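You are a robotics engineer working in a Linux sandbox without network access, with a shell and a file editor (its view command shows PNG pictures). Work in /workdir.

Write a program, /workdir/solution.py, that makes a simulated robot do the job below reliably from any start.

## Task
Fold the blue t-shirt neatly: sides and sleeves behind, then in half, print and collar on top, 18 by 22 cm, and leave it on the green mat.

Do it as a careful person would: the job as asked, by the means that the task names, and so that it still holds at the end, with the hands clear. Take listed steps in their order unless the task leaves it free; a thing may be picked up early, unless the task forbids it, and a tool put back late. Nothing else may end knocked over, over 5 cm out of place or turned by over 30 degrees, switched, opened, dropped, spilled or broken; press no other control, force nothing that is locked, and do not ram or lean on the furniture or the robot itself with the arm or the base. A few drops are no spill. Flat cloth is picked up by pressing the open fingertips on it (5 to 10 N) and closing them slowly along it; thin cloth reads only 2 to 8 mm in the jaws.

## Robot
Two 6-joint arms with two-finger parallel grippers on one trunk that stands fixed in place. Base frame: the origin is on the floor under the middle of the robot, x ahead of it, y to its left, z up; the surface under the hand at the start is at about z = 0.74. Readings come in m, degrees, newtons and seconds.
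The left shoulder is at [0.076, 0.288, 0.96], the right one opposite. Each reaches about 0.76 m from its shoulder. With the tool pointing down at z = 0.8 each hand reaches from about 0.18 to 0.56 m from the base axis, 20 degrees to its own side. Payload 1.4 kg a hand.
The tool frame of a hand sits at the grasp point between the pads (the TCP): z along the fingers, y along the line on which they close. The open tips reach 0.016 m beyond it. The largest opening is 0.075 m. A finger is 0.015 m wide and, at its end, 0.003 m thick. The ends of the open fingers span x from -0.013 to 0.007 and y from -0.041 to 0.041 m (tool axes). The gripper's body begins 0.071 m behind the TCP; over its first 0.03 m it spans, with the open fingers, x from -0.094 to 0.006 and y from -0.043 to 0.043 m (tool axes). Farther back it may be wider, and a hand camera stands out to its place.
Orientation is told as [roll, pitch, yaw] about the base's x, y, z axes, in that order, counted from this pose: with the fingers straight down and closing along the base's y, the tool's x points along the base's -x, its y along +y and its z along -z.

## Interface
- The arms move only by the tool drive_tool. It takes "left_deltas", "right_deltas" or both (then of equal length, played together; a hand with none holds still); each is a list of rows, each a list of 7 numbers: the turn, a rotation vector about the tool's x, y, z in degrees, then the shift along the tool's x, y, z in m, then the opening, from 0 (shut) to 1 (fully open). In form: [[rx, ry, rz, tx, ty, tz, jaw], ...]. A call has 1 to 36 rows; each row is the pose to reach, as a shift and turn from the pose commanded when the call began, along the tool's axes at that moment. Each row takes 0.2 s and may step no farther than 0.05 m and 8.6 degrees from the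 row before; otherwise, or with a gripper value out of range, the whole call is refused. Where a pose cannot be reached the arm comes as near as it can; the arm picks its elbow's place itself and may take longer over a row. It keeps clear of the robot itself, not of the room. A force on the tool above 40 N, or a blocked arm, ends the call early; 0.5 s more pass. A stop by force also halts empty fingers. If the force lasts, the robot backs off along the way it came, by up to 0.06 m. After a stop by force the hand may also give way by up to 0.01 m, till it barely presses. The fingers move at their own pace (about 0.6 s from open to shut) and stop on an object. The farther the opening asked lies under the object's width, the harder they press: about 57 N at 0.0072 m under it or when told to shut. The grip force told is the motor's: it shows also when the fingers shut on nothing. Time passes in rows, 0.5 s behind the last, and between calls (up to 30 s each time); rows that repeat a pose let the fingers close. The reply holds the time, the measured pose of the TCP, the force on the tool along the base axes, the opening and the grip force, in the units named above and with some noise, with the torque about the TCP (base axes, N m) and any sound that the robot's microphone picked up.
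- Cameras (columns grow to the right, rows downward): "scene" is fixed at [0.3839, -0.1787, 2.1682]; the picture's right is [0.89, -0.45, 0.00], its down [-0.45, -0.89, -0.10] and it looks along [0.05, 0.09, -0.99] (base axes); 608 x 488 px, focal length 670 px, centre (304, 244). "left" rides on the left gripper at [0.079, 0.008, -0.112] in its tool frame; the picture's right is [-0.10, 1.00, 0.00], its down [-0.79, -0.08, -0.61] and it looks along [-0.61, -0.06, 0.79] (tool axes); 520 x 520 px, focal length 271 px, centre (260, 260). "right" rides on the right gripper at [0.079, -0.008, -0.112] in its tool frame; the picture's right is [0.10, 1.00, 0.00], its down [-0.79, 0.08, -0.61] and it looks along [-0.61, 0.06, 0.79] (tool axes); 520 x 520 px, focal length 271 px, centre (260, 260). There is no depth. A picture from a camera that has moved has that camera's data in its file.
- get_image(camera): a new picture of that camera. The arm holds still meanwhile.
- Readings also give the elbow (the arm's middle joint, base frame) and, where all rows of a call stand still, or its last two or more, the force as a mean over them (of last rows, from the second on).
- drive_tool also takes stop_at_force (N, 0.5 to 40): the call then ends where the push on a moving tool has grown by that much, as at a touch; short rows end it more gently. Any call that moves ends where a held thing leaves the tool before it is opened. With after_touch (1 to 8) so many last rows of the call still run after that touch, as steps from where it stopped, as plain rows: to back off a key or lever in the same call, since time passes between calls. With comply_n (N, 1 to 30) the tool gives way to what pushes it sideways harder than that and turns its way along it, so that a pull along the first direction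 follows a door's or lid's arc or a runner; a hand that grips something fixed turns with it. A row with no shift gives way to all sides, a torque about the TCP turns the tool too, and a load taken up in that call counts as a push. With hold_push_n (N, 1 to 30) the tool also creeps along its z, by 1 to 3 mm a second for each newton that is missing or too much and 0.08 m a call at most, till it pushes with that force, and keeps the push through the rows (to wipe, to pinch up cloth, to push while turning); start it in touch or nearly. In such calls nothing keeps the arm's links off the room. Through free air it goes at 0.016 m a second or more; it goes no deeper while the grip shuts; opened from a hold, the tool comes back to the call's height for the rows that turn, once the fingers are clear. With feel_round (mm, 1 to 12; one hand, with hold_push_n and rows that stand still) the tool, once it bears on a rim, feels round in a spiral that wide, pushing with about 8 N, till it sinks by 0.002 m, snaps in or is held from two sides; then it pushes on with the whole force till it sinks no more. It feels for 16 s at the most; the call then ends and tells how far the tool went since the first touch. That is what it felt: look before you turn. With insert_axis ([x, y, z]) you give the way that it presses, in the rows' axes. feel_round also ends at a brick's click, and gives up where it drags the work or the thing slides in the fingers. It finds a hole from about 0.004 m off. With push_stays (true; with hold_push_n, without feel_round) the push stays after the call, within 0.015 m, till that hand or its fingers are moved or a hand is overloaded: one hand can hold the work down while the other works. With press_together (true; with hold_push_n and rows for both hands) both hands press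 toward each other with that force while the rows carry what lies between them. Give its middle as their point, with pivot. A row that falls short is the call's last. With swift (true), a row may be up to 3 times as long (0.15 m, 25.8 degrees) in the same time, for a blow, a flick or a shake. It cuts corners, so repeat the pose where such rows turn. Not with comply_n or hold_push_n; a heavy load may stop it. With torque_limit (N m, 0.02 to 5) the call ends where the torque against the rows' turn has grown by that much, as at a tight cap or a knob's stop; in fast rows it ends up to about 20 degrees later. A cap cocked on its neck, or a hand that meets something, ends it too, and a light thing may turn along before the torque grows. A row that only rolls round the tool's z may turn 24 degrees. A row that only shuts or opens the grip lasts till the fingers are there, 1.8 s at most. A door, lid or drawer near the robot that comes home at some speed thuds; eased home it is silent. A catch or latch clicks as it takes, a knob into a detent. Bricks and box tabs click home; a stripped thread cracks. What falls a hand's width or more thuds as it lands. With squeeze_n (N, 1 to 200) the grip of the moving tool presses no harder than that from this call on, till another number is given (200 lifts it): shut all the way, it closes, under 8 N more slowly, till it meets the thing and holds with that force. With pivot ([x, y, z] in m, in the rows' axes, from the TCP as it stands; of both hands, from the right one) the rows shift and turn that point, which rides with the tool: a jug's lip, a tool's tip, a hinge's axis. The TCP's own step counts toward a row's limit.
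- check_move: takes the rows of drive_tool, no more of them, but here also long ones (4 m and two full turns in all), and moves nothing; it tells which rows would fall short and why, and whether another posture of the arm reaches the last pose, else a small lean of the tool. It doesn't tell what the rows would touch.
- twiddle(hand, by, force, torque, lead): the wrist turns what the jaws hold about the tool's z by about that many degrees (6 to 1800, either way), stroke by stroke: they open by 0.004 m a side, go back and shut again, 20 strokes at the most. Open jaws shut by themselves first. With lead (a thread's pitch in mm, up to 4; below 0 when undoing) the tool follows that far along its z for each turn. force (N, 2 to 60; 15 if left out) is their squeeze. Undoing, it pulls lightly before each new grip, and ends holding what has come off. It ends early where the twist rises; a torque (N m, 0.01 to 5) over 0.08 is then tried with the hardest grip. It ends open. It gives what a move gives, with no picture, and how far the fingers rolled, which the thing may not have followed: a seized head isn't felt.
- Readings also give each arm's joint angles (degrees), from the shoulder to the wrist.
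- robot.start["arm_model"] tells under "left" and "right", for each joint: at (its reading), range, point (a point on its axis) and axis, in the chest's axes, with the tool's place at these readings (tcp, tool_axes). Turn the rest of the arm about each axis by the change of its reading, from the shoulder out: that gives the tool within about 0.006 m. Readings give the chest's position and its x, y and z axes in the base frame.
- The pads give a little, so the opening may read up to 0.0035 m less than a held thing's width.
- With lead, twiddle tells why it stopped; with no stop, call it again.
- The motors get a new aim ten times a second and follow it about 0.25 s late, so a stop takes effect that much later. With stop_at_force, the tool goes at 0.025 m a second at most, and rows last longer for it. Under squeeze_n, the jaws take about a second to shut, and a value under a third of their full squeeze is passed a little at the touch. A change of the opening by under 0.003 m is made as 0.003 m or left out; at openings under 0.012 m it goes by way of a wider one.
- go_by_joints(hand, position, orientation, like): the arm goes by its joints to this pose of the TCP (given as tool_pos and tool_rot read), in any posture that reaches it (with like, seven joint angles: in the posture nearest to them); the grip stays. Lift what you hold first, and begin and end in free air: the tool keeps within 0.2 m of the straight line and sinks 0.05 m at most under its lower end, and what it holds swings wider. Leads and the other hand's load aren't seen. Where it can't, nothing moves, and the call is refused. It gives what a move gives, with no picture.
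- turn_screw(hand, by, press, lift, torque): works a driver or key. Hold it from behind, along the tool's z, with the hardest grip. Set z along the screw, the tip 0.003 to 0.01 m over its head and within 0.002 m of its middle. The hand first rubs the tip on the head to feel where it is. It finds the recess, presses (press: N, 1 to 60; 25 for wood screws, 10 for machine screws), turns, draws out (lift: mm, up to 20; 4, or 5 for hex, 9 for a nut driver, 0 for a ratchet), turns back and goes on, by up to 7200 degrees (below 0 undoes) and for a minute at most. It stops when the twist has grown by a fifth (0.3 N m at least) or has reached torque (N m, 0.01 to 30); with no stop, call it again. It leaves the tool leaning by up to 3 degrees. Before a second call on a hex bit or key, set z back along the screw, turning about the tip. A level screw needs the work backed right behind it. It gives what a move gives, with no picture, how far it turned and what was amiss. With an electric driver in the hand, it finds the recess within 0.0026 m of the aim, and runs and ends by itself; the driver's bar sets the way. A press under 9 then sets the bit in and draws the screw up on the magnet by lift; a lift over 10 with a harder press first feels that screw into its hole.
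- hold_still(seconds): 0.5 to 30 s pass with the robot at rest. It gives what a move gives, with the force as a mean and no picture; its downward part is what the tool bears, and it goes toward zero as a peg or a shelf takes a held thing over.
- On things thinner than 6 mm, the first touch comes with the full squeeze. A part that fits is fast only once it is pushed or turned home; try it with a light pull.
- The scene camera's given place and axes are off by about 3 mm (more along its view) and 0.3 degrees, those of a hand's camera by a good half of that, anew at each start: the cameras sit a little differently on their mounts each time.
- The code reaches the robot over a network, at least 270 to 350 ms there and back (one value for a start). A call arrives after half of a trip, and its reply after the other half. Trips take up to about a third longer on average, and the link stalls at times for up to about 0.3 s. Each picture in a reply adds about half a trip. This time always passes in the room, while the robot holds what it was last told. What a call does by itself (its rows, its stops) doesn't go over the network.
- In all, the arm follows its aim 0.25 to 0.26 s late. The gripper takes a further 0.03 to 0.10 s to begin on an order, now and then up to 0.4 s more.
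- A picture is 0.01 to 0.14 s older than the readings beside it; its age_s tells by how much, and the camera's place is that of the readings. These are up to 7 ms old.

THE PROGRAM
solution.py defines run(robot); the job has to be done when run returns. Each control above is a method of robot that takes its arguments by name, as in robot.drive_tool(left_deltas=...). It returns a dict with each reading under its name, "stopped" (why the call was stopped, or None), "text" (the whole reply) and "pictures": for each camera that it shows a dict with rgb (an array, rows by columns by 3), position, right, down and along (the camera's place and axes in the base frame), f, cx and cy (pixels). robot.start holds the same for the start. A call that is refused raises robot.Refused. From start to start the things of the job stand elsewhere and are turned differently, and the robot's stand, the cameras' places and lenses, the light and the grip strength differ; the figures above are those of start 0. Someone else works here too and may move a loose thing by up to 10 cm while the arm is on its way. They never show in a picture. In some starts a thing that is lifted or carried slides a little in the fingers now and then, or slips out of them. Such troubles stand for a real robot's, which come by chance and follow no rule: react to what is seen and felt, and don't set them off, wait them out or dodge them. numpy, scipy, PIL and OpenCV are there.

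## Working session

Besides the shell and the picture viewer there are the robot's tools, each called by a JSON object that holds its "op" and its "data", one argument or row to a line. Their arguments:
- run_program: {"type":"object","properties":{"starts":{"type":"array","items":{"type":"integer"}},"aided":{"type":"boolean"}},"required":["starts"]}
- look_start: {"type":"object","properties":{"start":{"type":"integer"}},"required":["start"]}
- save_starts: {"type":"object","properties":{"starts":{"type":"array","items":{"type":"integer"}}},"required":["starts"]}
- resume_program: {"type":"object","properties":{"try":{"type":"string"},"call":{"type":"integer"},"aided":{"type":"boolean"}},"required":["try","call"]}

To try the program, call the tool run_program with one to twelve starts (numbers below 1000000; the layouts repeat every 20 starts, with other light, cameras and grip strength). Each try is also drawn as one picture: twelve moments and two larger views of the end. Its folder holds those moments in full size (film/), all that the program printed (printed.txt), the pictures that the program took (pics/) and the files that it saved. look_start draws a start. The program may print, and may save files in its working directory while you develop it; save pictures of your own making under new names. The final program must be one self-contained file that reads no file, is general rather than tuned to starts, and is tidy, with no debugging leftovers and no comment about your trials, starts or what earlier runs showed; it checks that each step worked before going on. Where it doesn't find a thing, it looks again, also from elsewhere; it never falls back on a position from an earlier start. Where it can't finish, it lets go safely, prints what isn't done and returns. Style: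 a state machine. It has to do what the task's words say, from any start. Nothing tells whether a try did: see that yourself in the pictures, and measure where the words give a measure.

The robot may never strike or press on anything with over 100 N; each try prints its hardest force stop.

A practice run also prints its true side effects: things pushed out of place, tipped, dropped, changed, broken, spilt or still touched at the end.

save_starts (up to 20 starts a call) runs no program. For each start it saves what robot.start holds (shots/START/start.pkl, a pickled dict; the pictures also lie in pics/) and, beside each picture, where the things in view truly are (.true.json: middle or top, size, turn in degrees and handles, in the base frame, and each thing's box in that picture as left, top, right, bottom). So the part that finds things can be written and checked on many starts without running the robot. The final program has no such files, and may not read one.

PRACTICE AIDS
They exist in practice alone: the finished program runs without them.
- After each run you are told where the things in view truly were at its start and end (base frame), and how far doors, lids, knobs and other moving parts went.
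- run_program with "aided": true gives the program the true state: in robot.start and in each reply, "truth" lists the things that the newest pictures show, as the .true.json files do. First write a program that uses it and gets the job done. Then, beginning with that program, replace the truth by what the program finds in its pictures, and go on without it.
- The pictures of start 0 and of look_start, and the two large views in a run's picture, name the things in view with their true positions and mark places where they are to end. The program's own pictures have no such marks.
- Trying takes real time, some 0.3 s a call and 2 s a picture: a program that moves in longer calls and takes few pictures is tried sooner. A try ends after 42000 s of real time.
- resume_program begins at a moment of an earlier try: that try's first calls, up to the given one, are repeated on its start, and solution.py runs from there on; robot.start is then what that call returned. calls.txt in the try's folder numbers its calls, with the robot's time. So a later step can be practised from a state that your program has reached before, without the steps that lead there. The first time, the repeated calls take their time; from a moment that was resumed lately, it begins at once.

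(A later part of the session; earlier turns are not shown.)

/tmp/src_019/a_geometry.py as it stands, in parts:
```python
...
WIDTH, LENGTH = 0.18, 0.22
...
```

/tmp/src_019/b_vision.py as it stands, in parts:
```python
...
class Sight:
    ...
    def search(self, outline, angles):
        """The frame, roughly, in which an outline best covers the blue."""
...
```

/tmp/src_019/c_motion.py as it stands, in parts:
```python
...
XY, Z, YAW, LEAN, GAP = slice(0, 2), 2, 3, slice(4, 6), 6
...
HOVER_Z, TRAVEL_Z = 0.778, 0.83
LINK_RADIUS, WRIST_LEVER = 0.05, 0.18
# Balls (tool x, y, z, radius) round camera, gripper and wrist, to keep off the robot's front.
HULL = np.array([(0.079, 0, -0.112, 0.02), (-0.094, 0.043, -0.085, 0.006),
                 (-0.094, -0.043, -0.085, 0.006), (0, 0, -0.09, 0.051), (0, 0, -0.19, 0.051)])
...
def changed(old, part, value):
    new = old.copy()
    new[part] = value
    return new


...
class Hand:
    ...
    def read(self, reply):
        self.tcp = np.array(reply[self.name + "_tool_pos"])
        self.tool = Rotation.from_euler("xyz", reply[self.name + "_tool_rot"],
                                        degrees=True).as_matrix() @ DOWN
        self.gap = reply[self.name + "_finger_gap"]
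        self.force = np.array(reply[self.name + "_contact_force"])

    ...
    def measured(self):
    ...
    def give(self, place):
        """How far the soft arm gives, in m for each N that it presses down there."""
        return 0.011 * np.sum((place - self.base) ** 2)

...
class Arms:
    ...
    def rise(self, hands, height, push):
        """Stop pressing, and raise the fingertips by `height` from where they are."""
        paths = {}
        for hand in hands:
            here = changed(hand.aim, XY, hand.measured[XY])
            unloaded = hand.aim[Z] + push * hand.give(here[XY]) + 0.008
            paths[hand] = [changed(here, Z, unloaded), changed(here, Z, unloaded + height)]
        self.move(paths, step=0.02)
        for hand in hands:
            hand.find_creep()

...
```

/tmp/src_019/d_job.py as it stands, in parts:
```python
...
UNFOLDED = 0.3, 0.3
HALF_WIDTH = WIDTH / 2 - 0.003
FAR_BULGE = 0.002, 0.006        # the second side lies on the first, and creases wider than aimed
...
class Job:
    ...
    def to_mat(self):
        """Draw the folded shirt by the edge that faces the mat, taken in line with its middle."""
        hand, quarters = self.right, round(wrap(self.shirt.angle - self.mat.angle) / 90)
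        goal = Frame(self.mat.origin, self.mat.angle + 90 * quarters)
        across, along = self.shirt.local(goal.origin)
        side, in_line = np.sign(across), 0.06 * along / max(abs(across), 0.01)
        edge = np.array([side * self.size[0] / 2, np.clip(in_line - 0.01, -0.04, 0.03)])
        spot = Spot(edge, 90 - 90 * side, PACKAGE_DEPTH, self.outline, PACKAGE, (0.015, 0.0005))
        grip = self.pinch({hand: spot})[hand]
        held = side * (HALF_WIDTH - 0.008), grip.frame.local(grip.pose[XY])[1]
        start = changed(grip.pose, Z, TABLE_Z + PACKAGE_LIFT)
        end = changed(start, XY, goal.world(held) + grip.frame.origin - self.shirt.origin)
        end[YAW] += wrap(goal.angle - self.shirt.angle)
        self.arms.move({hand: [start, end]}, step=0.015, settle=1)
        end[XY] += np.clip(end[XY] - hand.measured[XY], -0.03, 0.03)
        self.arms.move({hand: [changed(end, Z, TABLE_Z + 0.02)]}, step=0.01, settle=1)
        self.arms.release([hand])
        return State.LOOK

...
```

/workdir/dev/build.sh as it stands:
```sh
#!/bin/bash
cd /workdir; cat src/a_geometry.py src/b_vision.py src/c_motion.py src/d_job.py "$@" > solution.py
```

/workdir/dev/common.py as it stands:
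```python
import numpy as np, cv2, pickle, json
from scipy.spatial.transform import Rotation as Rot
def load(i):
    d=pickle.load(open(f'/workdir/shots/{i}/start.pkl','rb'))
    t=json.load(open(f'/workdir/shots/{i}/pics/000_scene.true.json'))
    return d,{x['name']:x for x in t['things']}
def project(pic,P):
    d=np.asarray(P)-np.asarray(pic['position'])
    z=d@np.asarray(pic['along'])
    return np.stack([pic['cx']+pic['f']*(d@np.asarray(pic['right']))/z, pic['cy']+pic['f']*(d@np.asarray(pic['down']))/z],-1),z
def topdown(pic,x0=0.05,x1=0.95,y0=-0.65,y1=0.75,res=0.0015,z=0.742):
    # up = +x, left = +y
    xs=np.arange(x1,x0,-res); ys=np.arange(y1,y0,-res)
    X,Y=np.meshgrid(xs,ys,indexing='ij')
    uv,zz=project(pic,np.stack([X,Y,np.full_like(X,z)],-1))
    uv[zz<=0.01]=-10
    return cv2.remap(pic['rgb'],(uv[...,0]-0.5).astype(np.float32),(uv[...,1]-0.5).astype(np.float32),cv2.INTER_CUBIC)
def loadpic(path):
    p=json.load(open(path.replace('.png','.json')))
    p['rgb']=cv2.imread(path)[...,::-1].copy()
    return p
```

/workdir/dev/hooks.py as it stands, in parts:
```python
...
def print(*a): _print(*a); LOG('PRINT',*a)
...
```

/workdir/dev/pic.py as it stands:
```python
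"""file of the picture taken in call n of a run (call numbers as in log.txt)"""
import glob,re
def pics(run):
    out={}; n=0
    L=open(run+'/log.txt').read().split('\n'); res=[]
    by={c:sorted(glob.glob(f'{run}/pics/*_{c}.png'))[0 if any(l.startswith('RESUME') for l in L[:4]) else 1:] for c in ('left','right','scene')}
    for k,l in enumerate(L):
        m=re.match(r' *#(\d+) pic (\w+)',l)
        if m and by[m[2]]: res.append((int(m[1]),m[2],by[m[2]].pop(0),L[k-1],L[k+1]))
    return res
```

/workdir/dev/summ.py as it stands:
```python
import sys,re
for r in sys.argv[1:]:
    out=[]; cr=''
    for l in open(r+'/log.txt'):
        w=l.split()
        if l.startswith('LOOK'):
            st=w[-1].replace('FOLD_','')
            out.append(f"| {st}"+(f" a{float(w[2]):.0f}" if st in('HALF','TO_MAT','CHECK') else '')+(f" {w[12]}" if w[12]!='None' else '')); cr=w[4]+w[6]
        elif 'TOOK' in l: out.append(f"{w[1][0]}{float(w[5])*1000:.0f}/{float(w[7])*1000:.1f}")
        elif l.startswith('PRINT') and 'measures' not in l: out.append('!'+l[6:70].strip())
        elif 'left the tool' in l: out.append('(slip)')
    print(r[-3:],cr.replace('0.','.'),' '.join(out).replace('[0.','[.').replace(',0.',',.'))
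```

```bash
cd /workdir && cat > dev/slides.py <<'E'
"""change of the distance between the two hands over each slide, and the end's miss"""
import sys,re,numpy as np
from scipy.spatial.transform import Rotation as R
def tip(l,h):
    m=re.search(h+r':(\[[^\]]*\])(\[[^\]]*\])',l); p,r=eval(m[1]),eval(m[2])
    return (np.array(p)+R.from_euler('xyz',r,degrees=True).as_matrix()@np.diag([-1,1,-1])@[-0.003,0,0.016])[:2]
for r in sys.argv[1:]:
    L=open(r+'/log.txt').read().split('\n'); out=[]
    for i,l in enumerate(L):
        if l.startswith('LOOK'): st=l.split()[-1]
        if l.startswith('SLIDE'):
            P=[np.array(eval(w))[:2] for w in l.split()[1:]]
            j=next(k for k in range(i,len(L)) if 'pressed right' in L[k]); e=next(k for k in range(j,len(L)) if L[k].startswith('LOOK'))
            moves=[x for x in L[j:e] if 'rows=' in x]; a=[x for x in L[i:j] if 'rows=' in x][-1]
            w=[x for x in moves if float(re.search(r'l:\[[^,]*,[^,]*,([^\]]*)',x)[1])<0.775]
            d0=np.linalg.norm(tip(a,'l')-tip(a,'r'))
            out.append(st[:2]+' '+','.join(f"{1000*(np.linalg.norm(tip(x,'l')-tip(x,'r'))-d0):+.0f}" for x in w))
    print(r[-3:],' | '.join(f'{o:18}' for o in out))
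E
python dev/slides.py runs/019* runs/018_start1{62,63,65,66,70,73,74,75,77,79,85}; awk '/-> SQUARE/{p=1} p; /-> FOLD_NEAR/{exit}' runs/019_start213/log.txt | cut -c1-230
```

```text
202 SQ -1,-1,+4        | DR +9,+8,+9        | TU -12,-12,-9     
205 SQ -11,-1,+4       | DR +5,+4,+6        | TU -7,-7,-2       
208 DR +4              | TU -0,+0,+5,+6    
210 DR +13,+10,+10     | TU +1,+1,+1,+1    
212 SQ -5,-1,+1        | DR +4,+3,+2        | TU +2,+2,+5       
213 SQ -17,-8,-3       | DR +16             | TU +1,+4,+5       
214 SQ -2,-2           | DR +0,+2,+3        | TU -1,+1          
215 SQ -0,+4           | DR +6,+2,+2        | TU +0,+0           | TU -8,-3          
216 SQ -2              | DR +12,+12,+11     | TU +4             
217 SQ +1,-3,+4        | DR +15,+14,+15     | TU -6,-5,-3,-2    
218 DR -2,+1,+1        | TU +2,+5          
219 SQ +0              | DR +8,+7,+6        | TU +3,+3,+4       
162 SQ -0,-5,+1        | DR +14,+13,+12     | TU -2,-3,-1,-0    
163 DR +6,+4,+6        | TU +1,+3,+3,+4    
165 SQ -32,-11,+2      | DR -7,-4,-1        | TU +5,+7,+8       
166 DR -3,+1,+2        | TU +8,+8,+9,+9    
170 DR +9,+5,+7        | TU +2,+2,+3,+1    
173 SQ -17,+1,+5       | DR +4,+7,+6        | TU +8,+7,+8       
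174 SQ -6,-5           | DR +1,+2,+3        | TU -4,-3          
175 DR +4              | TU +14,+14,+11,+8 
177 SQ -9,-3,+2        | DR +13,+14,+12     | TU -2,-2,-1,+1    
179 SQ -1,+0           | DR +10,+7,+6       | TU +3,+5,+5       
185 SQ -40,-16,-2      | DR -9,-3,+0        | TU +2,+4,+6       
LOOK [0.442,0.101] 2.578 near [0.3,0.3] far [0.3,0.3] in 1 out 0.003784 size None mat [0.496,-0.2] -> SQUARE
SLIDE [0.507,0.435,0.743,114.578,0.,0.,0.05] [0.581,0.385,0.743,114.578,7.487,-16.369,0.05] [0.449,0.162,0.743,47.578,20.238,22.146,0.05] [0.523,0.112,0.743,47.578,24.285,26.575,0.05]
   #3 t=10.2 rows=22 l:[0.5092,0.4338,0.8021][2.4,-2.0,113.1] F[-6.8,-1.4,1.9] g0.0493 r:[0.4457,0.1565,0.8029][-0.1,-30.8,46.4] F[0.6,0.7,1.2] g0.049 
   #4 pic scene
   #5 t=13.2 rows=7 l:[0.5102,0.4327,0.7579][2.7,-1.9,113.0] F[-0.9,-0.2,2.3] g0.0493 r:[0.4472,0.1571,0.763][-1.0,-31.2,47.1] F[0.2,-0.5,3.9] g0.049 
   #6 t=15.1 rows=5 l:[0.5102,0.4327,0.7551][2.7,-1.9,113.0] F[-2.2,-1.2,5.9] g0.0493 r:[0.4496,0.1594,0.7622][-1.0,-31.7,47.1] F[-4.7,-4.5,6.3] g0.049 
  pressed left [0.509,0.435,0.738,114.457,0.362,0.125,0.049]
  pressed right [0.456,0.168,0.751,47.586,21.645,23.531,0.049]
   #7 t=18.9 rows=15 l:[0.5778,0.3844,0.7553][1.3,16.8,114.0] F[-4.0,-1.5,5.4] g0.0493 r:[0.5217,0.1219,0.7593][0.0,-41.8,47.2] F[-7.8,-4.9,6.1] g0.049 
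   #8 t=20.5 rows=3 l:[0.5796,0.384,0.7551][1.4,17.5,114.0] F[-8.5,-3.8,6.4] g0.0493 r:[0.5251,0.1111,0.7588][0.1,-44.0,47.5] F[2.1,3.3,5.3] g0.049 
   #9 t=21.9 rows=3 l:[0.5795,0.3851,0.755][1.4,17.8,114.0] F[-9.9,-4.3,5.9] g0.0493 r:[0.524,0.1074,0.7583][-0.3,-45.6,47.7] F[1.5,4.9,5.3] g0.049 
   #10 t=24.5 rows=7 l:[0.5739,0.3857,0.7877][3.9,16.6,114.7] F[-9.1,-2.5,-1.0] g0.0493 r:[0.5354,0.1177,0.7719][-0.2,-34.5,46.9] F[-6.1,-5.7,-0.2] g0.049 
   #11 t=29.6 rows=21 l:[0.1984,0.5336,0.9825][1.3,2.9,44.0] F[-2.2,-4.5,-2.0] g0.0404 r:[0.1976,-0.53,0.9838][-1.3,0.0,-45.5] F[-2.8,6.7,-4.4] g0.04 
   #12 pic scene
LOOK [0.549,0.071] 8.713 near [0.3,0.3] far [0.3,0.3] in 0.6589 out 0.02053 size None mat [0.496,-0.2] -> FOLD_NEAR
```

```bash
cd /workdir && python dev/stages.py /tmp/s.png FOLD_NEAR 1 330 5 runs/019_start2{02,05,12,13,14,15,16,17,19} runs/018_start173; for r in runs/019_start2{02,05,12,13,14,15,16,17,19}; do grep -m2 LOOK $r/log.txt | cut -d' ' -f2,3,9,11 | tr '\n' '|'; grep -m1 SLIDE $r/log.txt | cut -d' ' -f4,5; done
```

```text
[0.389,0.061] -8.354 1 0.00591|[0.457,0.013] -7.263 0.9471 0.005687|[0.408,0.119,0.743,59.646,9.096,15.533,0.05] [0.468,0.069,0.743,59.646,12.128,20.71,0.05]
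[0.494,0.097] 10.71 1 0.001503|[0.535,0.056] 5.393 0.7917 0.003003|[0.492,0.158,0.743,55.709,20.282,29.743,0.05] [0.525,0.108,0.743,48.,20.074,22.294,0.05]
[0.428,0.058] -5.607 1 0.002211|[0.488,0.013] -2.222 0.9824 0.002569|[0.444,0.117,0.743,39.393,18.548,15.231,0.05] [0.483,0.067,0.743,39.393,18.548,15.231,0.05]
[0.442,0.101] 2.578 1 0.003784|[0.549,0.071] 8.713 0.6589 0.02053|[0.449,0.162,0.743,47.578,20.238,22.146,0.05] [0.523,0.112,0.743,47.578,24.285,26.575,0.05]
[0.432,0.021] -0.6318 1 0.004529|[0.497,-0.015] -0.8888 1 0.004327|[0.442,0.081,0.743,44.368,12.867,12.587,0.05] [0.508,0.038,0.743,44.368,12.867,12.587,0.05]
[0.387,0.12] -18.64 1 0.002324|[0.432,0.077] -11.29 0.8108 0.003421|[0.416,0.174,0.743,71.358,7.672,22.741,0.05] [0.459,0.127,0.743,80.,4.168,23.635,0.05]
[0.486,-0.084] 5.412 1 0.002473|[0.513,-0.075] 2.055 1 0.002716|[0.49,-0.023,0.743,-84.588,0.,0.,0.05] [0.525,-0.02,0.743,-87.,-0.628,11.984,0.05]
[0.379,0.118] -7.397 1 0.001516|[0.481,0.079] -3.568 0.9632 0.001904|[0.397,0.176,0.743,37.603,23.768,18.306,0.05] [0.473,0.126,0.743,37.603,23.768,18.306,0.05]
[0.444,-0.133] 0.00191 1 0.002232|[0.508,-0.09] 2.244 0.9215 0.002163|[0.454,-0.073,0.743,135.002,0.,0.,0.05] [0.511,-0.023,0.743,135.002,4.243,-4.242,0.05]
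```

View /tmp/s.png

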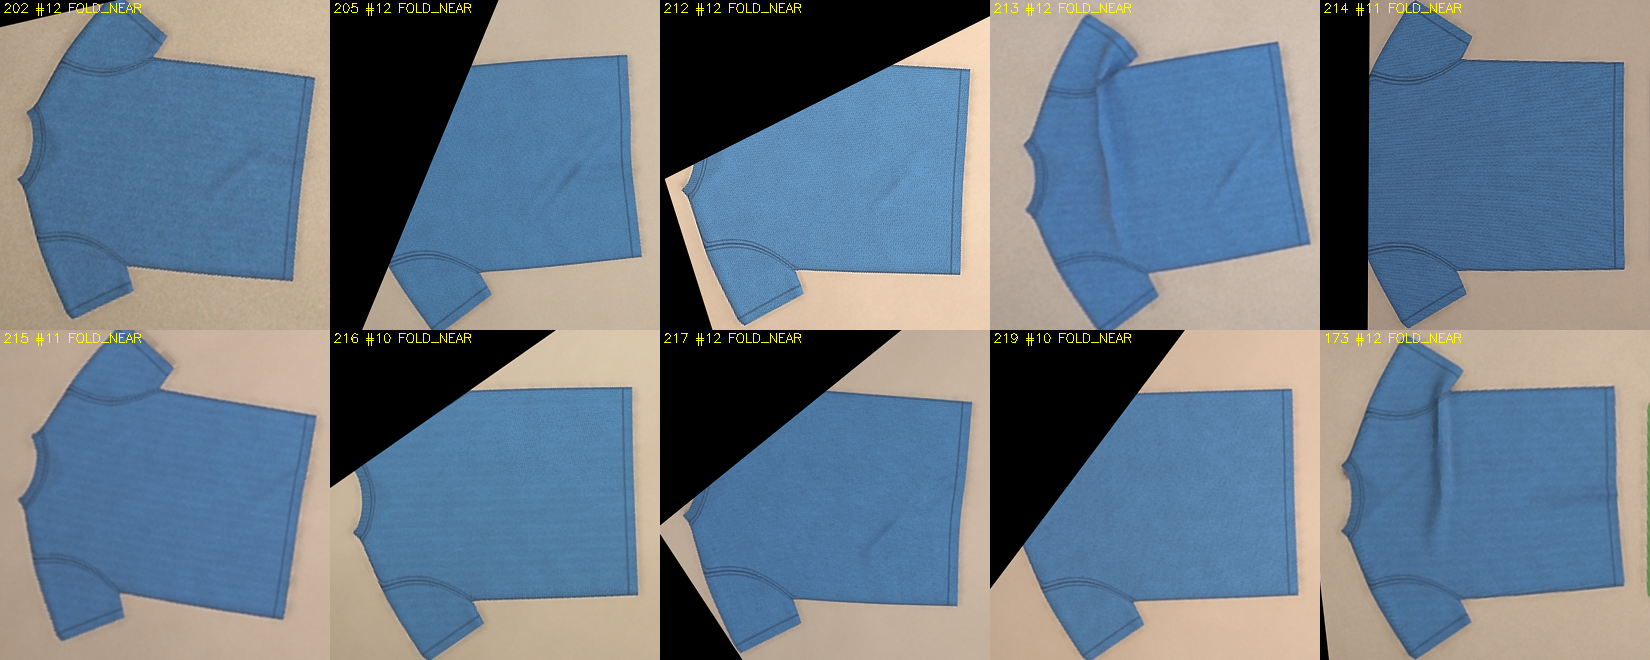

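```bash
cd /workdir && sed -n 1,14p runs/019_start213/calls.txt | cut -c1-400; grep -rhi -m1 "crept\|creep" runs/0*/log.txt runs/0*/printed.txt 2>/dev/null | head -3; grep -l '"text"\|\[.text.\]' runs/00[1-3]*/solution.py | head; cat runs/001*/printed.txt 2>/dev/null | head -40 | cut -c1-300
```

```text
1 3.6 s drive_tool
2 4.0 s get_image
3 10.2 s drive_tool
4 10.7 s get_image
5 13.2 s drive_tool
6 15.1 s drive_tool
7 18.9 s drive_tool
8 20.5 s drive_tool
9 21.9 s drive_tool
10 24.5 s drive_tool
11 29.6 s drive_tool
12 30.1 s get_image
13 36.6 s drive_tool
14 37.0 s get_image
runs/002_start19/solution.py
runs/003_start0/solution.py
runs/003_start1/solution.py
runs/003_start3/solution.py
runs/003_start6/solution.py
```

```bash
cd /workdir && ls runs | head -5; grep -n "text" runs/002_start19/solution.py | head; head -c 3500 runs/002_start19/printed.txt; ls runs/002_start19
```

```text
002_start19
003_start0
003_start1
003_start3
003_start6
35:            if verbose: print(s.r['text'])
59:    r=robot.get_image(camera='scene'); print(r['text'], list(r))
['stopped', 'text', 'time_s', 'left_tool_pos', 'left_tool_rot', 'left_contact_force', 'left_moment', 'left_finger_gap', 'left_gripper_force', 'left_joint angles', 'left_elbow', 'right_tool_pos', 'right_tool_rot', 'right_contact_force', 'right_moment', 'right_finger_gap', 'right_gripper_force', 'right_joint angles', 'right_elbow', 'chest position', 'chest axes', 'truth', 'pictures', 'arm_model']
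[{'name': 'green mat', 'top': [0.55, -0.352, 0.743], 'size': [0.28, 0.32], 'yaw': -90.0}, {'name': 'blue t-shirt', 'centre': [0.442, 0.102, 0.742], 'corners': [[0.607, -0.131, 0.742], [0.695, 0.215, 0.743], [0.191, 0.219, 0.743], [0.274, -0.128, 0.742]], 'top_z': 0.748, 'own_corners': [[0.607, -0.131, 0.742], [0.274, -0.128, 0.742], [0.191, 0.219, 0.743], [0.695, 0.215, 0.743]], 'lies_open': 1.0, 'neck': [0.444, 0.305, 0.742]}]
[park] t=3.5 stopped=None pics=[]
   left: pos [0.1503 0.5202 1.0202] err [0.3 0.2 0.2] rot [0.7, -0.4, 60.0] cmdrot [ 0.  0. 60.] F [-0.9, -6.0, -4.5] M [0.09, 0.03, 0.09] gap 0.0751 gf 0.1 q [-66.1, 2.2, 0.0, 93.1, 84.2, 90.6, -6.2]
   right: pos [ 0.1503 -0.5169  1.0187] err [ 0.3  3.1 -1.3] rot [-0.1, -0.3, -60.0] cmdrot [  0.   0. -60.] F [-0.5, 2.9, -3.9] M [-0.05, -0.04, -0.09] gap 0.0751 gf 0.0 q [-66.2, 1.7, 0.0, 94.0, 84.0, 90.1, -6.2]
time_s: 3.5
left_tool_pos: [0.1503, 0.5202, 1.0202]
left_tool_rot: [0.7, -0.4, 60.0]
left_contact_force: [-0.9, -6.0, -4.5]
left_moment: [0.09, 0.03, 0.09]
left_finger_gap: 0.0751
left_gripper_force: 0.1
left_joint angles: [-66.1, 2.2, 0.0, 93.1, 84.2, 90.6, -6.2]
left_elbow: [0.072, 0.3281, 1.224]
right_tool_pos: [0.1503, -0.5169, 1.0187]
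right_tool_rot: [-0.1, -0.3, -60.0]
right_contact_force: [-0.5, 2.9, -3.9]
right_moment: [-0.05, -0.04, -0.09]
right_finger_gap: 0.0751
right_gripper_force: 0.0
right_joint angles: [-66.2, 1.7, 0.0, 94.0, 84.0, 90.1, -6.2]
right_elbow: [0.0709, -0.325, 1.2238]
left joints allow a turn about the tool's z of: [120.0, -130.0]
right joints allow a turn about the tool's z of: [130.0, -120.0]
chest position: [-0.0001, 0.0001, 0.9599]
chest axes: [[1.0, 0.0, 0.0], [0.0, 1.0, 0.0], [0.0, 0.0, 1.0]]
['stopped', 'text', 'time_s', 'left_tool_pos', 'left_tool_rot', 'left_contact_force', 'left_moment', 'left_finger_gap', 'left_gripper_force', 'left_joint angles', 'left_elbow', 'right_tool_pos', 'right_tool_rot', 'right_contact_force', 'right_moment', 'right_finger_gap', 'right_gripper_force', 'right_joint angles', 'right_elbow', "left joints allow a turn about the tool's z of", "right joints allow a turn about the tool's z of", 'chest position', 'chest axes', 'truth', 'pictures']
taken ['stopped', 'text', 'taken', 'truth', 'pictures']
[above] t=7.6 stopped=None pics=[]
   left: pos [0.2716 0.2014 0.9018] err [-4.4  2.4  1.8] rot [-0.2, 0.5, -0.2] cmdrot [0. 0. 0.] F [-3.5, 2.5, -1.3] M [-0.05, 0.03, -0.09] gap 0.0456 gf 0.0 q [20.9, 3.7, 0.0, 118.9, 57.8, 89.6, 20.6]
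   right: pos [ 0.2921 -0.0959  0.901 ] err [-1.9 -2.9  1. ] rot [0.1, 0.3, -0.4] cmdrot [-0.  0.  0.] F [-6.0, -5.5, -2.5] M [0.09, -0.02, -0.05] gap 0.0449 gf 0.1 q [36.3, 18.1, 0.0, 101.7, 60.4, 89.8, 36.7]
[low] t=9.7 stopped=None pics=[]
   left: pos [0.2284 0.1981 0.7931] err [ 2.4 -0.9  3.1] rot [-0.7, -0.3, -0.1] cmdrot [ 0.  0. -0.] F [1.6, 0.5, 1.7] M [-0.01, 0.04, -0.02] gap 0.0456 gf 0.0 q [25.3, 9.6, 0.0, 142.0, 27.9, 89.5, 25.2]
   right: pos [ 0.2969 -0.0902  0.7953] err [2.9 2.8 5.3] rot [0.7, -0.4, -0.3] cmdrot [0. 0. 0.] F [0.7, -1.0, 2.3] M [-0.04, 0.0, 0.01] gap 0.0449 gf 0.0 calls.txt
film
film.png
pics
printed.txt
solution.py
```

```bash
cd /workdir && cat > dev/creep.py <<'E'
"""vertical creep of each slide, reckoned from the height after the rise; and the tip's shift in the rise"""
import sys,re,numpy as np
from scipy.spatial.transform import Rotation as R
def tip(l,h):
    m=re.search(h+r':(\[[^\]]*\])(\[[^\]]*\])',l); p,r=eval(m[1]),eval(m[2]); T=R.from_euler('xyz',r,degrees=True).as_matrix()@np.diag([-1,1,-1])
    return np.array(p)+T@[-0.003,0,0.016],T[:,2]
rows=[]
for r in sys.argv[1:]:
    L=open(r+'/log.txt').read().split('\n')
    for i,l in enumerate(L):
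        if l.startswith('LOOK'): st=l.split()[-1]
        if l.startswith('SLIDE'):
            j=next(k for k in range(i,len(L)) if 'pressed right' in L[k]); e=next(k for k in range(j,len(L)) if L[k].startswith('LOOK'))
            pic=next(k for k in range(i,j) if 'pic scene' in L[k]); hov=L[pic-1]
            mv=[x for x in L[j:e] if 'rows=' in x]; k=max(n for n,x in enumerate(mv) if tip(x,'l')[0][2]<0.85)
            for h,s in (('l',1),('r',-1)):
                base=np.array([0.076,0.288*s]); give=lambda p:0.011*np.sum((p[:2]-base)**2)
                p0,_=tip(hov,h); a,f=tip(mv[k-1],h); b,f2=tip(mv[k],h)
                exp=(0.748 if st=='TURN' else 0.744)+0.778-p0[2]+1.2*give(p0)+0.058
                out=(a[:2]-base)/np.linalg.norm(a[:2]-base)
                rows.append((st[:2],h,r[-3:],give(a),np.degrees(np.arccos(-f2[2])),exp-b[2]-0.005,(b-a)[:2]@out,b[2]-a[2]))
for st in ('SQ','DR','TU'):
  for h in 'lr':
    print(st,h,'; '.join(f"g{x[3]*1e3:.1f} l{x[4]:.0f} c{x[5]*1e3:.0f} o{x[6]*1e3:.0f} up{x[7]*1e3:.0f}" for x in sorted([x for x in rows if x[:2]==(st,h)],key=lambda x:x[3])))
A=np.array([x[3:] for x in rows]); k=np.polyfit(A[:,0],A[:,2],1); print(k,np.std(A[:,2]-np.polyval(k,A[:,0])))
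E
python dev/creep.py runs/019*
```

```text
SQ l g2.8 l3 c17 o-7 up33; g2.8 l3 c21 o-7 up29; g2.8 l7 c16 o-7 up30; g2.8 l6 c16 o-6 up34; g2.8 l1 c18 o-8 up32; g2.8 l2 c11 o-6 up37; g2.9 l17 c20 o-6 up33; g2.9 l9 c16 o-6 up31; g2.9 l1 c18 o-2 up34
SQ r g2.9 l6 c17 o-6 up32; g3.0 l13 c20 o-6 up31; g3.1 l19 c39 o2 up20; g3.3 l19 c11 o2 up31; g3.3 l19 c36 o6 up25; g3.5 l27 c-1 o1 up19; g3.7 l27 c39 o8 up18; g4.0 l34 c13 o19 up6; g4.1 l35 c28 o13 up11
DR l g0.3 l2 c1 o-2 up50; g0.3 l6 c1 o-3 up50; g0.4 l2 c6 o-4 up47; g0.4 l4 c1 o-4 up48; g0.4 l1 c-2 o-4 up50; g0.4 l4 c8 o-1 up47; g0.4 l2 c6 o-2 up47; g0.4 l2 c-1 o-4 up49; g0.4 l2 c0 o-5 up46; g0.4 l2 c0 o-4 up47; g0.4 l1 c-1 o-2 up46; g0.4 l3 c4 o-3 up43
DR r g1.0 l4 c6 o-7 up45; g1.0 l1 c9 o-2 up42; g1.1 l8 c27 o-4 up35; g1.3 l5 c16 o-2 up38; g1.4 l5 c11 o-9 up40; g1.4 l2 c23 o4 up38; g1.4 l2 c23 o-1 up33; g1.4 l3 c5 o-6 up37; g1.5 l2 c19 o-5 up35; g1.5 l1 c20 o8 up32; g1.5 l7 c13 o-7 up28; g1.5 l9 c17 o-4 up34
TU l g1.1 l1 c16 o-6 up47; g1.1 l2 c19 o-7 up47; g1.1 l3 c14 o-7 up46; g1.1 l1 c8 o-5 up47; g1.1 l2 c15 o-5 up46; g1.1 l2 c17 o-5 up46; g1.1 l5 c16 o-9 up48; g1.1 l6 c17 o-7 up45; g1.2 l2 c17 o-7 up45; g1.2 l1 c14 o-5 up46; g1.4 l2 c19 o-3 up45; g1.4 l3 c15 o-2 up46; g1.4 l2 c20 o-3 up44
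TU r g3.2 l21 c-8 o-14 up31; g3.2 l21 c24 o-5 up21; g3.2 l21 c29 o-4 up23; g3.3 l20 c49 o-6 up14; g3.3 l25 c36 o-2 up20; g3.3 l23 c38 o7 up16; g3.3 l27 c54 o3 up10; g3.3 l23 c44 o0 up17; g3.3 l25 c25 o15 up30; g3.4 l22 c39 o0 up20; g3.4 l21 c24 o-5 up36; g3.4 l28 c39 o-6 up22; g3.4 l25 c25 o-0 up31
[6.82870186e+00 3.93507123e-03] 0.01007319316159716
```

```bash
cd /workdir && python - <<'E'
p='src/c_motion.py'; s=open(p).read()
s=s.replace('''            here = changed(hand.aim, XY, hand.measured[XY])
            unloaded''','''            fingers = hand.command[1][:, 2]
            crept = CREEP_N * hand.give(hand.aim[XY]) * fingers[XY] / -fingers[Z]
            here = changed(hand.aim, XY, hand.measured[XY] - crept)
            unloaded''')
s=s.replace('''LINK_RADIUS, WRIST_LEVER = 0.05, 0.18
''','''LINK_RADIUS, WRIST_LEVER = 0.05, 0.18
CREEP_N = 7                     # a held push creeps about as far as the arm gives under this force
''')
open(p,'w').write(s)
p='src/d_job.py'; s=open(p).read()
s=s.replace('HALF_WIDTH = WIDTH / 2 - 0.003','HALF_WIDTH = WIDTH / 2 - 0.005')
s=s.replace('np.clip(in_line - 0.01, -0.04, 0.03)','np.clip(in_line - 0.014, -0.04, 0.03)')
open(p,'w').write(s)
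E
dev/build.sh dev/devlog.py dev/hooks.py; awk 'length>100' src/*.py; (for g in "0 1 2 3 4 5 6 7 8 9" "10 11 12 13 14 15 16 17 18 19"; do python dev/fake3.py $g > /tmp/f_${g%% *}.txt 2>&1 & done; wait); cat /tmp/f_0.txt /tmp/f_10.txt | cut -c1-140
```

```text
0 [] T 170 cpu 5 FOLD_NEAR DRAW_IN FOLD_FAR TURN FOLD_HALF TO_MAT CHECK [] [True, True]
1 [] T 167 cpu 5 FOLD_NEAR DRAW_IN FOLD_FAR TURN FOLD_HALF TO_MAT CHECK [] [True, True]
2 [] T 193 cpu 7 SQUARE FOLD_NEAR DRAW_IN FOLD_FAR TURN FOLD_HALF TO_MAT CHECK [] [True, True]
3 [] T 176 cpu 5 FOLD_NEAR DRAW_IN FOLD_FAR TURN FOLD_HALF TO_MAT CHECK [] [True, True]
4 [] T 171 cpu 5 FOLD_NEAR DRAW_IN FOLD_FAR TURN FOLD_HALF TO_MAT CHECK [] [True, True]
5 [] T 195 cpu 6 SQUARE FOLD_NEAR DRAW_IN FOLD_FAR TURN FOLD_HALF TO_MAT CHECK [] [True, True]
6 [] T 174 cpu 5 FOLD_NEAR DRAW_IN FOLD_FAR TURN FOLD_HALF TO_MAT CHECK [] [True, True]
7 [] T 169 cpu 5 FOLD_NEAR DRAW_IN FOLD_FAR TURN FOLD_HALF TO_MAT CHECK [] [True, True]
8 [] T 174 cpu 5 FOLD_NEAR DRAW_IN FOLD_FAR TURN FOLD_HALF TO_MAT CHECK [] [True, True]
9 [] T 171 cpu 5 FOLD_NEAR DRAW_IN FOLD_FAR TURN FOLD_HALF TO_MAT CHECK [] [True, True]
10 [] T 172 cpu 5 FOLD_NEAR DRAW_IN FOLD_FAR TURN FOLD_HALF TO_MAT CHECK [] [True, True]
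11 [] T 174 cpu 5 FOLD_NEAR DRAW_IN FOLD_FAR TURN FOLD_HALF TO_MAT CHECK [] [True, True]
12 [] T 193 cpu 6 SQUARE FOLD_NEAR DRAW_IN FOLD_FAR TURN FOLD_HALF TO_MAT CHECK [] [True, True]
13 [] T 194 cpu 6 SQUARE FOLD_NEAR DRAW_IN FOLD_FAR TURN FOLD_HALF TO_MAT CHECK [] [True, True]
14 [] T 194 cpu 6 SQUARE FOLD_NEAR DRAW_IN FOLD_FAR TURN FOLD_HALF TO_MAT CHECK [] [True, True]
15 [] T 176 cpu 5 FOLD_NEAR DRAW_IN FOLD_FAR TURN FOLD_HALF TO_MAT CHECK [] [True, True]
16 [] T 191 cpu 6 SQUARE FOLD_NEAR DRAW_IN FOLD_FAR TURN FOLD_HALF TO_MAT CHECK [] [True, True]
17 [] T 197 cpu 6 SQUARE FOLD_NEAR DRAW_IN FOLD_FAR TURN FOLD_HALF TO_MAT CHECK [] [True, True]
18 [] T 170 cpu 4 FOLD_NEAR DRAW_IN FOLD_FAR TURN FOLD_HALF TO_MAT CHECK [] [True, True]
19 [] T 197 cpu 6 SQUARE FOLD_NEAR DRAW_IN FOLD_FAR TURN FOLD_HALF TO_MAT CHECK [] [True, True]
```

{"op": "run_program", "data": {
  "starts": [233,237,225,222,235,220,221,223,224,226,227,231]
}}

```text
start 233: the program ran to its end; ended at 214 s after 93 calls; force stops 0; side effects: none; picture: runs/020_start233/film.png
truly, at the start (base frame, m): green mat top [0.5, -0.202, 0.743], turned -90.0 degrees; blue t-shirt middle [0.437, 0.328, 0.742], its own corners (two of the hem, then the upper outer ends) [[0.613, 0.104, 0.742], [0.281, 0.09, 0.742], [0.18, 0.432, 0.743], [0.684, 0.453, 0.743]], the middle of its top edge [0.428, 0.531, 0.742], 100% lying open
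truly, at the end (base frame, m): green mat top [0.5, -0.202, 0.743], turned -90.0 degrees; blue t-shirt middle [0.509, -0.201, 0.756], its own corners (two of the hem, then the upper outer ends) [[0.61, -0.187, 0.755], [0.61, -0.216, 0.753], [0.521, -0.134, 0.76], [0.547, -0.247, 0.752]], the middle of its top edge [0.602, -0.203, 0.752], 23% lying open
The folded shirt lies on the mat and measures 18.2 by 20.8 cm.

start 237: the program ran to its end; ended at 223 s after 95 calls; force stops 0; side effects: none; picture: runs/020_start237/film.png
truly, at the start (base frame, m): green mat top [0.5, -0.202, 0.743], turned -90.0 degrees; blue t-shirt middle [0.409, 0.351, 0.742], its own corners (two of the hem, then the upper outer ends) [[0.544, 0.1, 0.742], [0.214, 0.143, 0.742], [0.173, 0.497, 0.743], [0.673, 0.432, 0.743]], the middle of its top edge [0.435, 0.552, 0.742], 100% lying open
truly, at the end (base frame, m): green mat top [0.5, -0.202, 0.743], turned -90.0 degrees; blue t-shirt middle [0.499, -0.208, 0.755], its own corners (two of the hem, then the upper outer ends) [[0.597, -0.201, 0.753], [0.605, -0.214, 0.753], [0.499, -0.132, 0.765], [0.526, -0.255, 0.752]], the middle of its top edge [0.604, -0.188, 0.753], 25% lying open
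The folded shirt lies on the mat and measures 18.4 by 21.9 cm.

start 225: the program ran to its end; ended at 240 s after 103 calls; force stops 0; side effects: none; picture: runs/020_start225/film.png
truly, at the start (base frame, m): green mat top [0.5, -0.202, 0.743], turned -90.0 degrees; blue t-shirt middle [0.447, 0.318, 0.742], its own corners (two of the hem, then the upper outer ends) [[0.653, 0.121, 0.742], [0.326, 0.06, 0.742], [0.178, 0.384, 0.743], [0.674, 0.477, 0.743]], the middle of its top edge [0.41, 0.517, 0.742], 100% lying open
truly, at the end (base frame, m): green mat top [0.5, -0.202, 0.743], turned -90.0 degrees; blue t-shirt middle [0.5, -0.184, 0.756], its own corners (two of the hem, then the upper outer ends) [[0.616, -0.164, 0.759], [0.622, -0.206, 0.758], [0.504, -0.118, 0.764], [0.513, -0.241, 0.752]], the middle of its top edge [0.579, -0.185, 0.757], 27% lying open
The folded shirt lies on the mat and measures 18.5 by 22.2 cm.

start 222: the program ran to its end; ended at 205 s after 93 calls; force stops 0; side effects: none; picture: runs/020_start222/film.png
truly, at the start (base frame, m): green mat top [0.5, -0.202, 0.743], turned -90.0 degrees; blue t-shirt middle [0.424, 0.281, 0.742], its own corners (two of the hem, then the upper outer ends) [[0.556, 0.028, 0.742], [0.226, 0.076, 0.742], [0.191, 0.431, 0.743], [0.69, 0.359, 0.743]], the middle of its top edge [0.453, 0.482, 0.742], 100% lying open
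truly, at the end (base frame, m): green mat top [0.5, -0.202, 0.743], turned -90.0 degrees; blue t-shirt middle [0.511, -0.211, 0.756], its own corners (two of the hem, then the upper outer ends) [[0.607, -0.193, 0.752], [0.621, -0.221, 0.754], [0.519, -0.137, 0.761], [0.527, -0.271, 0.752]], the middle of its top edge [0.608, -0.191, 0.755], 25% lying open
The folded shirt lies on the mat and measures 18.6 by 22.1 cm.

start 235: the program ran to its end; ended at 246 s after 102 calls; force stops 0; side effects: none; picture: runs/020_start235/film.png
truly, at the start (base frame, m): green mat top [0.5, -0.202, 0.743], turned -90.0 degrees; blue t-shirt middle [0.463, 0.34, 0.742], its own corners (two of the hem, then the upper outer ends) [[0.548, 0.068, 0.742], [0.232, 0.172, 0.742], [0.26, 0.528, 0.743], [0.739, 0.369, 0.743]], the middle of its top edge [0.527, 0.532, 0.742], 100% lying open
truly, at the end (base frame, m): green mat top [0.5, -0.202, 0.743], turned -90.0 degrees; blue t-shirt middle [0.507, -0.183, 0.755], its own corners (two of the hem, then the upper outer ends) [[0.623, -0.158, 0.757], [0.629, -0.207, 0.754], [0.502, -0.114, 0.763], [0.52, -0.246, 0.752]], the middle of its top edge [0.601, -0.18, 0.752], 27% lying open
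The folded shirt lies on the mat and measures 19.1 by 22.5 cm.

start 220: the program ran to its end; ended at 192 s after 84 calls; force stops 0; side effects: none; picture: runs/020_start220/film.png
truly, at the start (base frame, m): green mat top [0.55, -0.302, 0.743], turned -90.0 degrees; blue t-shirt middle [0.493, 0.213, 0.742], its own corners (two of the hem, then the upper outer ends) [[0.593, -0.054, 0.742], [0.271, 0.033, 0.742], [0.279, 0.39, 0.743], [0.766, 0.257, 0.743]], the middle of its top edge [0.546, 0.408, 0.742], 100% lying open
truly, at the end (base frame, m): green mat top [0.55, -0.302, 0.743], turned -90.0 degrees; blue t-shirt middle [0.555, -0.298, 0.755], its own corners (two of the hem, then the upper outer ends) [[0.661, -0.279, 0.759], [0.663, -0.312, 0.753], [0.567, -0.238, 0.757], [0.577, -0.354, 0.752]], the middle of its top edge [0.647, -0.3, 0.749], 26% lying open
The folded shirt lies on the mat and measures 18.2 by 21.3 cm.

start 221: the program ran to its end; ended at 184 s after 83 calls; force stops 0; side effects: none; picture: runs/020_start221/film.png
truly, at the start (base frame, m): green mat top [0.55, -0.302, 0.743], turned -90.0 degrees; blue t-shirt middle [0.503, 0.225, 0.742], its own corners (two of the hem, then the upper outer ends) [[0.676, -0.002, 0.742], [0.343, -0.011, 0.742], [0.247, 0.333, 0.743], [0.752, 0.347, 0.743]], the middle of its top edge [0.497, 0.428, 0.742], 100% lying open
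truly, at the end (base frame, m): green mat top [0.55, -0.302, 0.743], turned -90.0 degrees; blue t-shirt middle [0.554, -0.295, 0.756], its own corners (two of the hem, then the upper outer ends) [[0.662, -0.281, 0.76], [0.664, -0.322, 0.757], [0.566, -0.229, 0.762], [0.57, -0.35, 0.752]], the middle of its top edge [0.652, -0.304, 0.754], 25% lying open
The folded shirt lies on the mat and measures 17.9 by 21.4 cm.

start 223: the program ran to its end; ended at 188 s after 85 calls; force stops 0; side effects: none; picture: runs/020_start223/film.png
truly, at the start (base frame, m): green mat top [0.55, -0.252, 0.743], turned -90.0 degrees; blue t-shirt middle [0.49, 0.208, 0.742], its own corners (two of the hem, then the upper outer ends) [[0.586, -0.06, 0.742], [0.266, 0.031, 0.742], [0.278, 0.387, 0.743], [0.764, 0.249, 0.743]], the middle of its top edge [0.545, 0.403, 0.742], 100% lying open
truly, at the end (base frame, m): green mat top [0.55, -0.252, 0.743], turned -90.0 degrees; blue t-shirt middle [0.557, -0.259, 0.755], its own corners (two of the hem, then the upper outer ends) [[0.656, -0.25, 0.758], [0.659, -0.283, 0.753], [0.57, -0.191, 0.761], [0.581, -0.316, 0.752]], the middle of its top edge [0.661, -0.258, 0.76], 25% lying open
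The folded shirt lies on the mat and measures 17.8 by 21.2 cm.

start 224: the program ran to its end; ended at 188 s after 82 calls; force stops 0; side effects: none; picture: runs/020_start224/film.png
truly, at the start (base frame, m): green mat top [0.55, -0.302, 0.743], turned -90.0 degrees; blue t-shirt middle [0.471, 0.142, 0.742], its own corners (two of the hem, then the upper outer ends) [[0.603, -0.111, 0.742], [0.273, -0.064, 0.742], [0.237, 0.291, 0.743], [0.737, 0.22, 0.743]], the middle of its top edge [0.499, 0.343, 0.742], 100% lying open
truly, at the end (base frame, m): green mat top [0.55, -0.302, 0.743], turned -90.0 degrees; blue t-shirt middle [0.554, -0.297, 0.756], its own corners (two of the hem, then the upper outer ends) [[0.656, -0.3, 0.754], [0.657, -0.328, 0.753], [0.568, -0.226, 0.769], [0.579, -0.351, 0.752]], the middle of its top edge [0.652, -0.305, 0.757], 25% lying open
The folded shirt lies on the mat and measures 18.2 by 21.3 cm.

start 226: the program ran to its end; ended at 187 s after 85 calls; force stops 0; side effects: none; picture: runs/020_start226/film.png
truly, at the start (base frame, m): green mat top [0.55, -0.202, 0.743], turned -90.0 degrees; blue t-shirt middle [0.479, 0.271, 0.742], its own corners (two of the hem, then the upper outer ends) [[0.618, 0.022, 0.742], [0.287, 0.06, 0.742], [0.241, 0.414, 0.743], [0.743, 0.356, 0.743]], the middle of its top edge [0.502, 0.472, 0.742], 100% lying open
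truly, at the end (base frame, m): green mat top [0.55, -0.202, 0.743], turned -90.0 degrees; blue t-shirt middle [0.556, -0.203, 0.755], its own corners (two of the hem, then the upper outer ends) [[0.652, -0.196, 0.752], [0.659, -0.227, 0.753], [0.565, -0.132, 0.764], [0.569, -0.257, 0.752]], the middle of its top edge [0.664, -0.207, 0.751], 25% lying open
The folded shirt lies on the mat and measures 19.0 by 21.5 cm.

start 227: the program ran to its end; ended at 187 s after 84 calls; force stops 0; side effects: none; picture: runs/020_start227/film.png
truly, at the start (base frame, m): green mat top [0.55, -0.302, 0.743], turned -90.0 degrees; blue t-shirt middle [0.487, 0.184, 0.742], its own corners (two of the hem, then the upper outer ends) [[0.685, -0.022, 0.742], [0.355, -0.069, 0.742], [0.221, 0.262, 0.743], [0.721, 0.333, 0.743]], the middle of its top edge [0.459, 0.385, 0.742], 100% lying open
truly, at the end (base frame, m): green mat top [0.55, -0.302, 0.743], turned -90.0 degrees; blue t-shirt middle [0.559, -0.297, 0.755], its own corners (two of the hem, then the upper outer ends) [[0.649, -0.28, 0.752], [0.649, -0.319, 0.753], [0.584, -0.229, 0.761], [0.591, -0.347, 0.753]], the middle of its top edge [0.668, -0.297, 0.747], 25% lying open
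The folded shirt lies on the mat and measures 18.4 by 22.2 cm.

start 231: the program ran to its end; ended at 189 s after 84 calls; force stops 0; side effects: none; picture: runs/020_start231/film.png
truly, at the start (base frame, m): green mat top [0.55, -0.302, 0.743], turned -90.0 degrees; blue t-shirt middle [0.519, 0.19, 0.742], its own corners (two of the hem, then the upper outer ends) [[0.719, -0.014, 0.742], [0.39, -0.064, 0.742], [0.252, 0.265, 0.743], [0.751, 0.342, 0.743]], the middle of its top edge [0.488, 0.39, 0.742], 100% lying open
truly, at the end (base frame, m): green mat top [0.55, -0.302, 0.743], turned -90.0 degrees; blue t-shirt middle [0.551, -0.304, 0.756], its own corners (two of the hem, then the upper outer ends) [[0.65, -0.286, 0.753], [0.64, -0.332, 0.756], [0.569, -0.244, 0.76], [0.579, -0.353, 0.753]], the middle of its top edge [0.649, -0.311, 0.75], 25% lying open
The folded shirt lies on the mat and measures 18.8 by 21.8 cm.
```

```bash
cd /workdir && cp -r src /tmp/src_020 && python dev/summ.py runs/020* && python dev/stages.py /tmp/s.png CHECK 1 330 4 runs/020*; python dev/creep.py runs/020* | grep ' r '
```

```text
220 [.085,.086][.087,.09] | NEAR l24/2.2 r23/2.2 | DRAW_IN | FAR l22/2.2 r22/1.9 | TURN | HALF a87 l32/3.0 r34/5.2 | TO_MAT a92 [.185,.214] r33/4.8 | CHECK a91 [.182,.213]
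221 [.086,.082][.088,.091] | NEAR l22/2.1 r23/2.4 | DRAW_IN | FAR l25/2.1 r23/2.7 | TURN | HALF a88 l32/3.0 r34/3.0 | TO_MAT a86 [.183,.214] r32/6.6 | CHECK a89 [.179,.214]
222 [.085,.091][.088,.083] | SQUARE | NEAR l23/2.2 r20/2.2 | DRAW_IN | FAR l18/2.2 r24/2.2 | TURN | HALF a94 l33/2.9 r30/3.3 | TO_MAT a96 [.185,.215] r34/6.2 | CHECK a97 [.186,.221]
223 [.084,.083][.086,.09] | NEAR l22/2.6 r26/3.3 | DRAW_IN | FAR l21/2.3 r23/2.0 | TURN | HALF a89 l34/3.6 r33/3.3 | TO_MAT a90 [.186,.208] r36/6.3 | CHECK a90 [.178,.212]
224 [.086,.078][.081,.089] | NEAR l21/2.1 r26/2.1 | DRAW_IN | FAR l18/2.1 r24/2.6 | TURN | HALF a89 l33/3.4 r34/3.6 | TO_MAT a90 [.184,.21] r36/6.0 | CHECK a87 [.182,.213]
225 [.088,.081][.076,.1] | SQUARE | NEAR l20/2.0 r24/2.0 | DRAW_IN | FAR l22/2.0 r30/2.5 | TURN | TURN | HALF a90 l30/2.0 r29/3.5 | TO_MAT a90 [.182,.22] r31/6.5 | CHECK a93 [.185,.222]
226 [.085,.078][.084,.094] | NEAR l22/2.2 r25/2.2 | DRAW_IN | FAR l20/1.9 r30/2.7 | TURN | HALF a94 l33/3.2 r33/2.7 | TO_MAT a93 [.191,.214] r39/5.7 | CHECK a93 [.19,.215]
227 [.079,.084][.086,.091] | NEAR l25/2.0 r25/2.4 | DRAW_IN | FAR l21/2.0 r28/2.0 | TURN | HALF a89 l34/4.1 r32/3.1 | TO_MAT a91 [.191,.221] r37/5.4 | CHECK a91 [.184,.222]
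231 [.08,.084][.095,.095] | NEAR l22/2.2 r27/3.0 | DRAW_IN | FAR l23/1.9 r24/2.2 | TURN | HALF a90 l36/3.3 r31/3.3 | TO_MAT a91 [.19,.215] r35/5.2 | CHECK a90 [.188,.218]
233 [.086,.076][.08,.105] | SQUARE | NEAR l22/1.8 r25/2.2 | DRAW_IN | FAR l27/2.2 r30/2.5 | TURN | HALF a92 l27/3.6 r32/3.2 | TO_MAT a90 [.176,.208] r36/5.0 | CHECK a93 [.182,.208]
235 [.103,.086][.071,.08] | SQUARE | NEAR l23/2.2 r25/2.2 | DRAW_IN | FAR l20/1.9 r28/2.4 | TURN | TURN | HALF a87 l31/3.1 r34/3.6 | TO_MAT a86 [.187,.221] r32/5.5 | CHECK a95 [.191,.225]
237 [.089,.086][.078,.089] | SQUARE | NEAR l23/2.0 r24/2.2 | DRAW_IN | FAR l22/2.0 r30/2.8 | TURN | HALF a94 l34/6.8 r30/3.4 | TO_MAT a96 [.188,.216] r40/5.0 | CHECK a99 [.184,.219]
SQ r g2.9 l18 c31 o-5 up23; g3.6 l27 c2 o-7 up16; g3.8 l31 c51 o-1 up7; g3.9 l32 c15 o-8 up4; g4.1 l34 c32 o-2 up12
DR r g1.0 l2 c8 o-5 up41; g1.0 l1 c13 o-1 up40; g1.1 l1 c14 o-5 up41; g1.1 l1 c16 o-4 up35; g1.1 l3 c14 o-3 up37; g1.2 l2 c13 o-3 up36; g1.4 l5 c17 o-5 up37; g1.4 l3 c3 o-6 up38; g1.4 l5 c18 o-6 up36; g1.5 l2 c14 o-1 up37; g1.5 l1 c17 o-0 up36; g1.5 l7 c16 o-6 up24
TU r g3.2 l20 c4 o-18 up27; g3.2 l21 c-1 o-22 up28; g3.2 l21 c27 o-10 up24; g3.2 l21 c22 o-8 up27; g3.2 l35 c51 o-6 up12; g3.3 l26 c54 o-9 up10; g3.3 l23 c39 o-7 up18; g3.3 l23 c36 o-12 up19; g3.3 l22 c29 o-18 up31; g3.3 l22 c41 o-9 up21; g3.3 l24 c17 o-6 up37; g3.4 l24 c33 o-15 up20; g3.4 l22 c31 o-16 up26; g3.4 l24 c26 o-15 up30
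```

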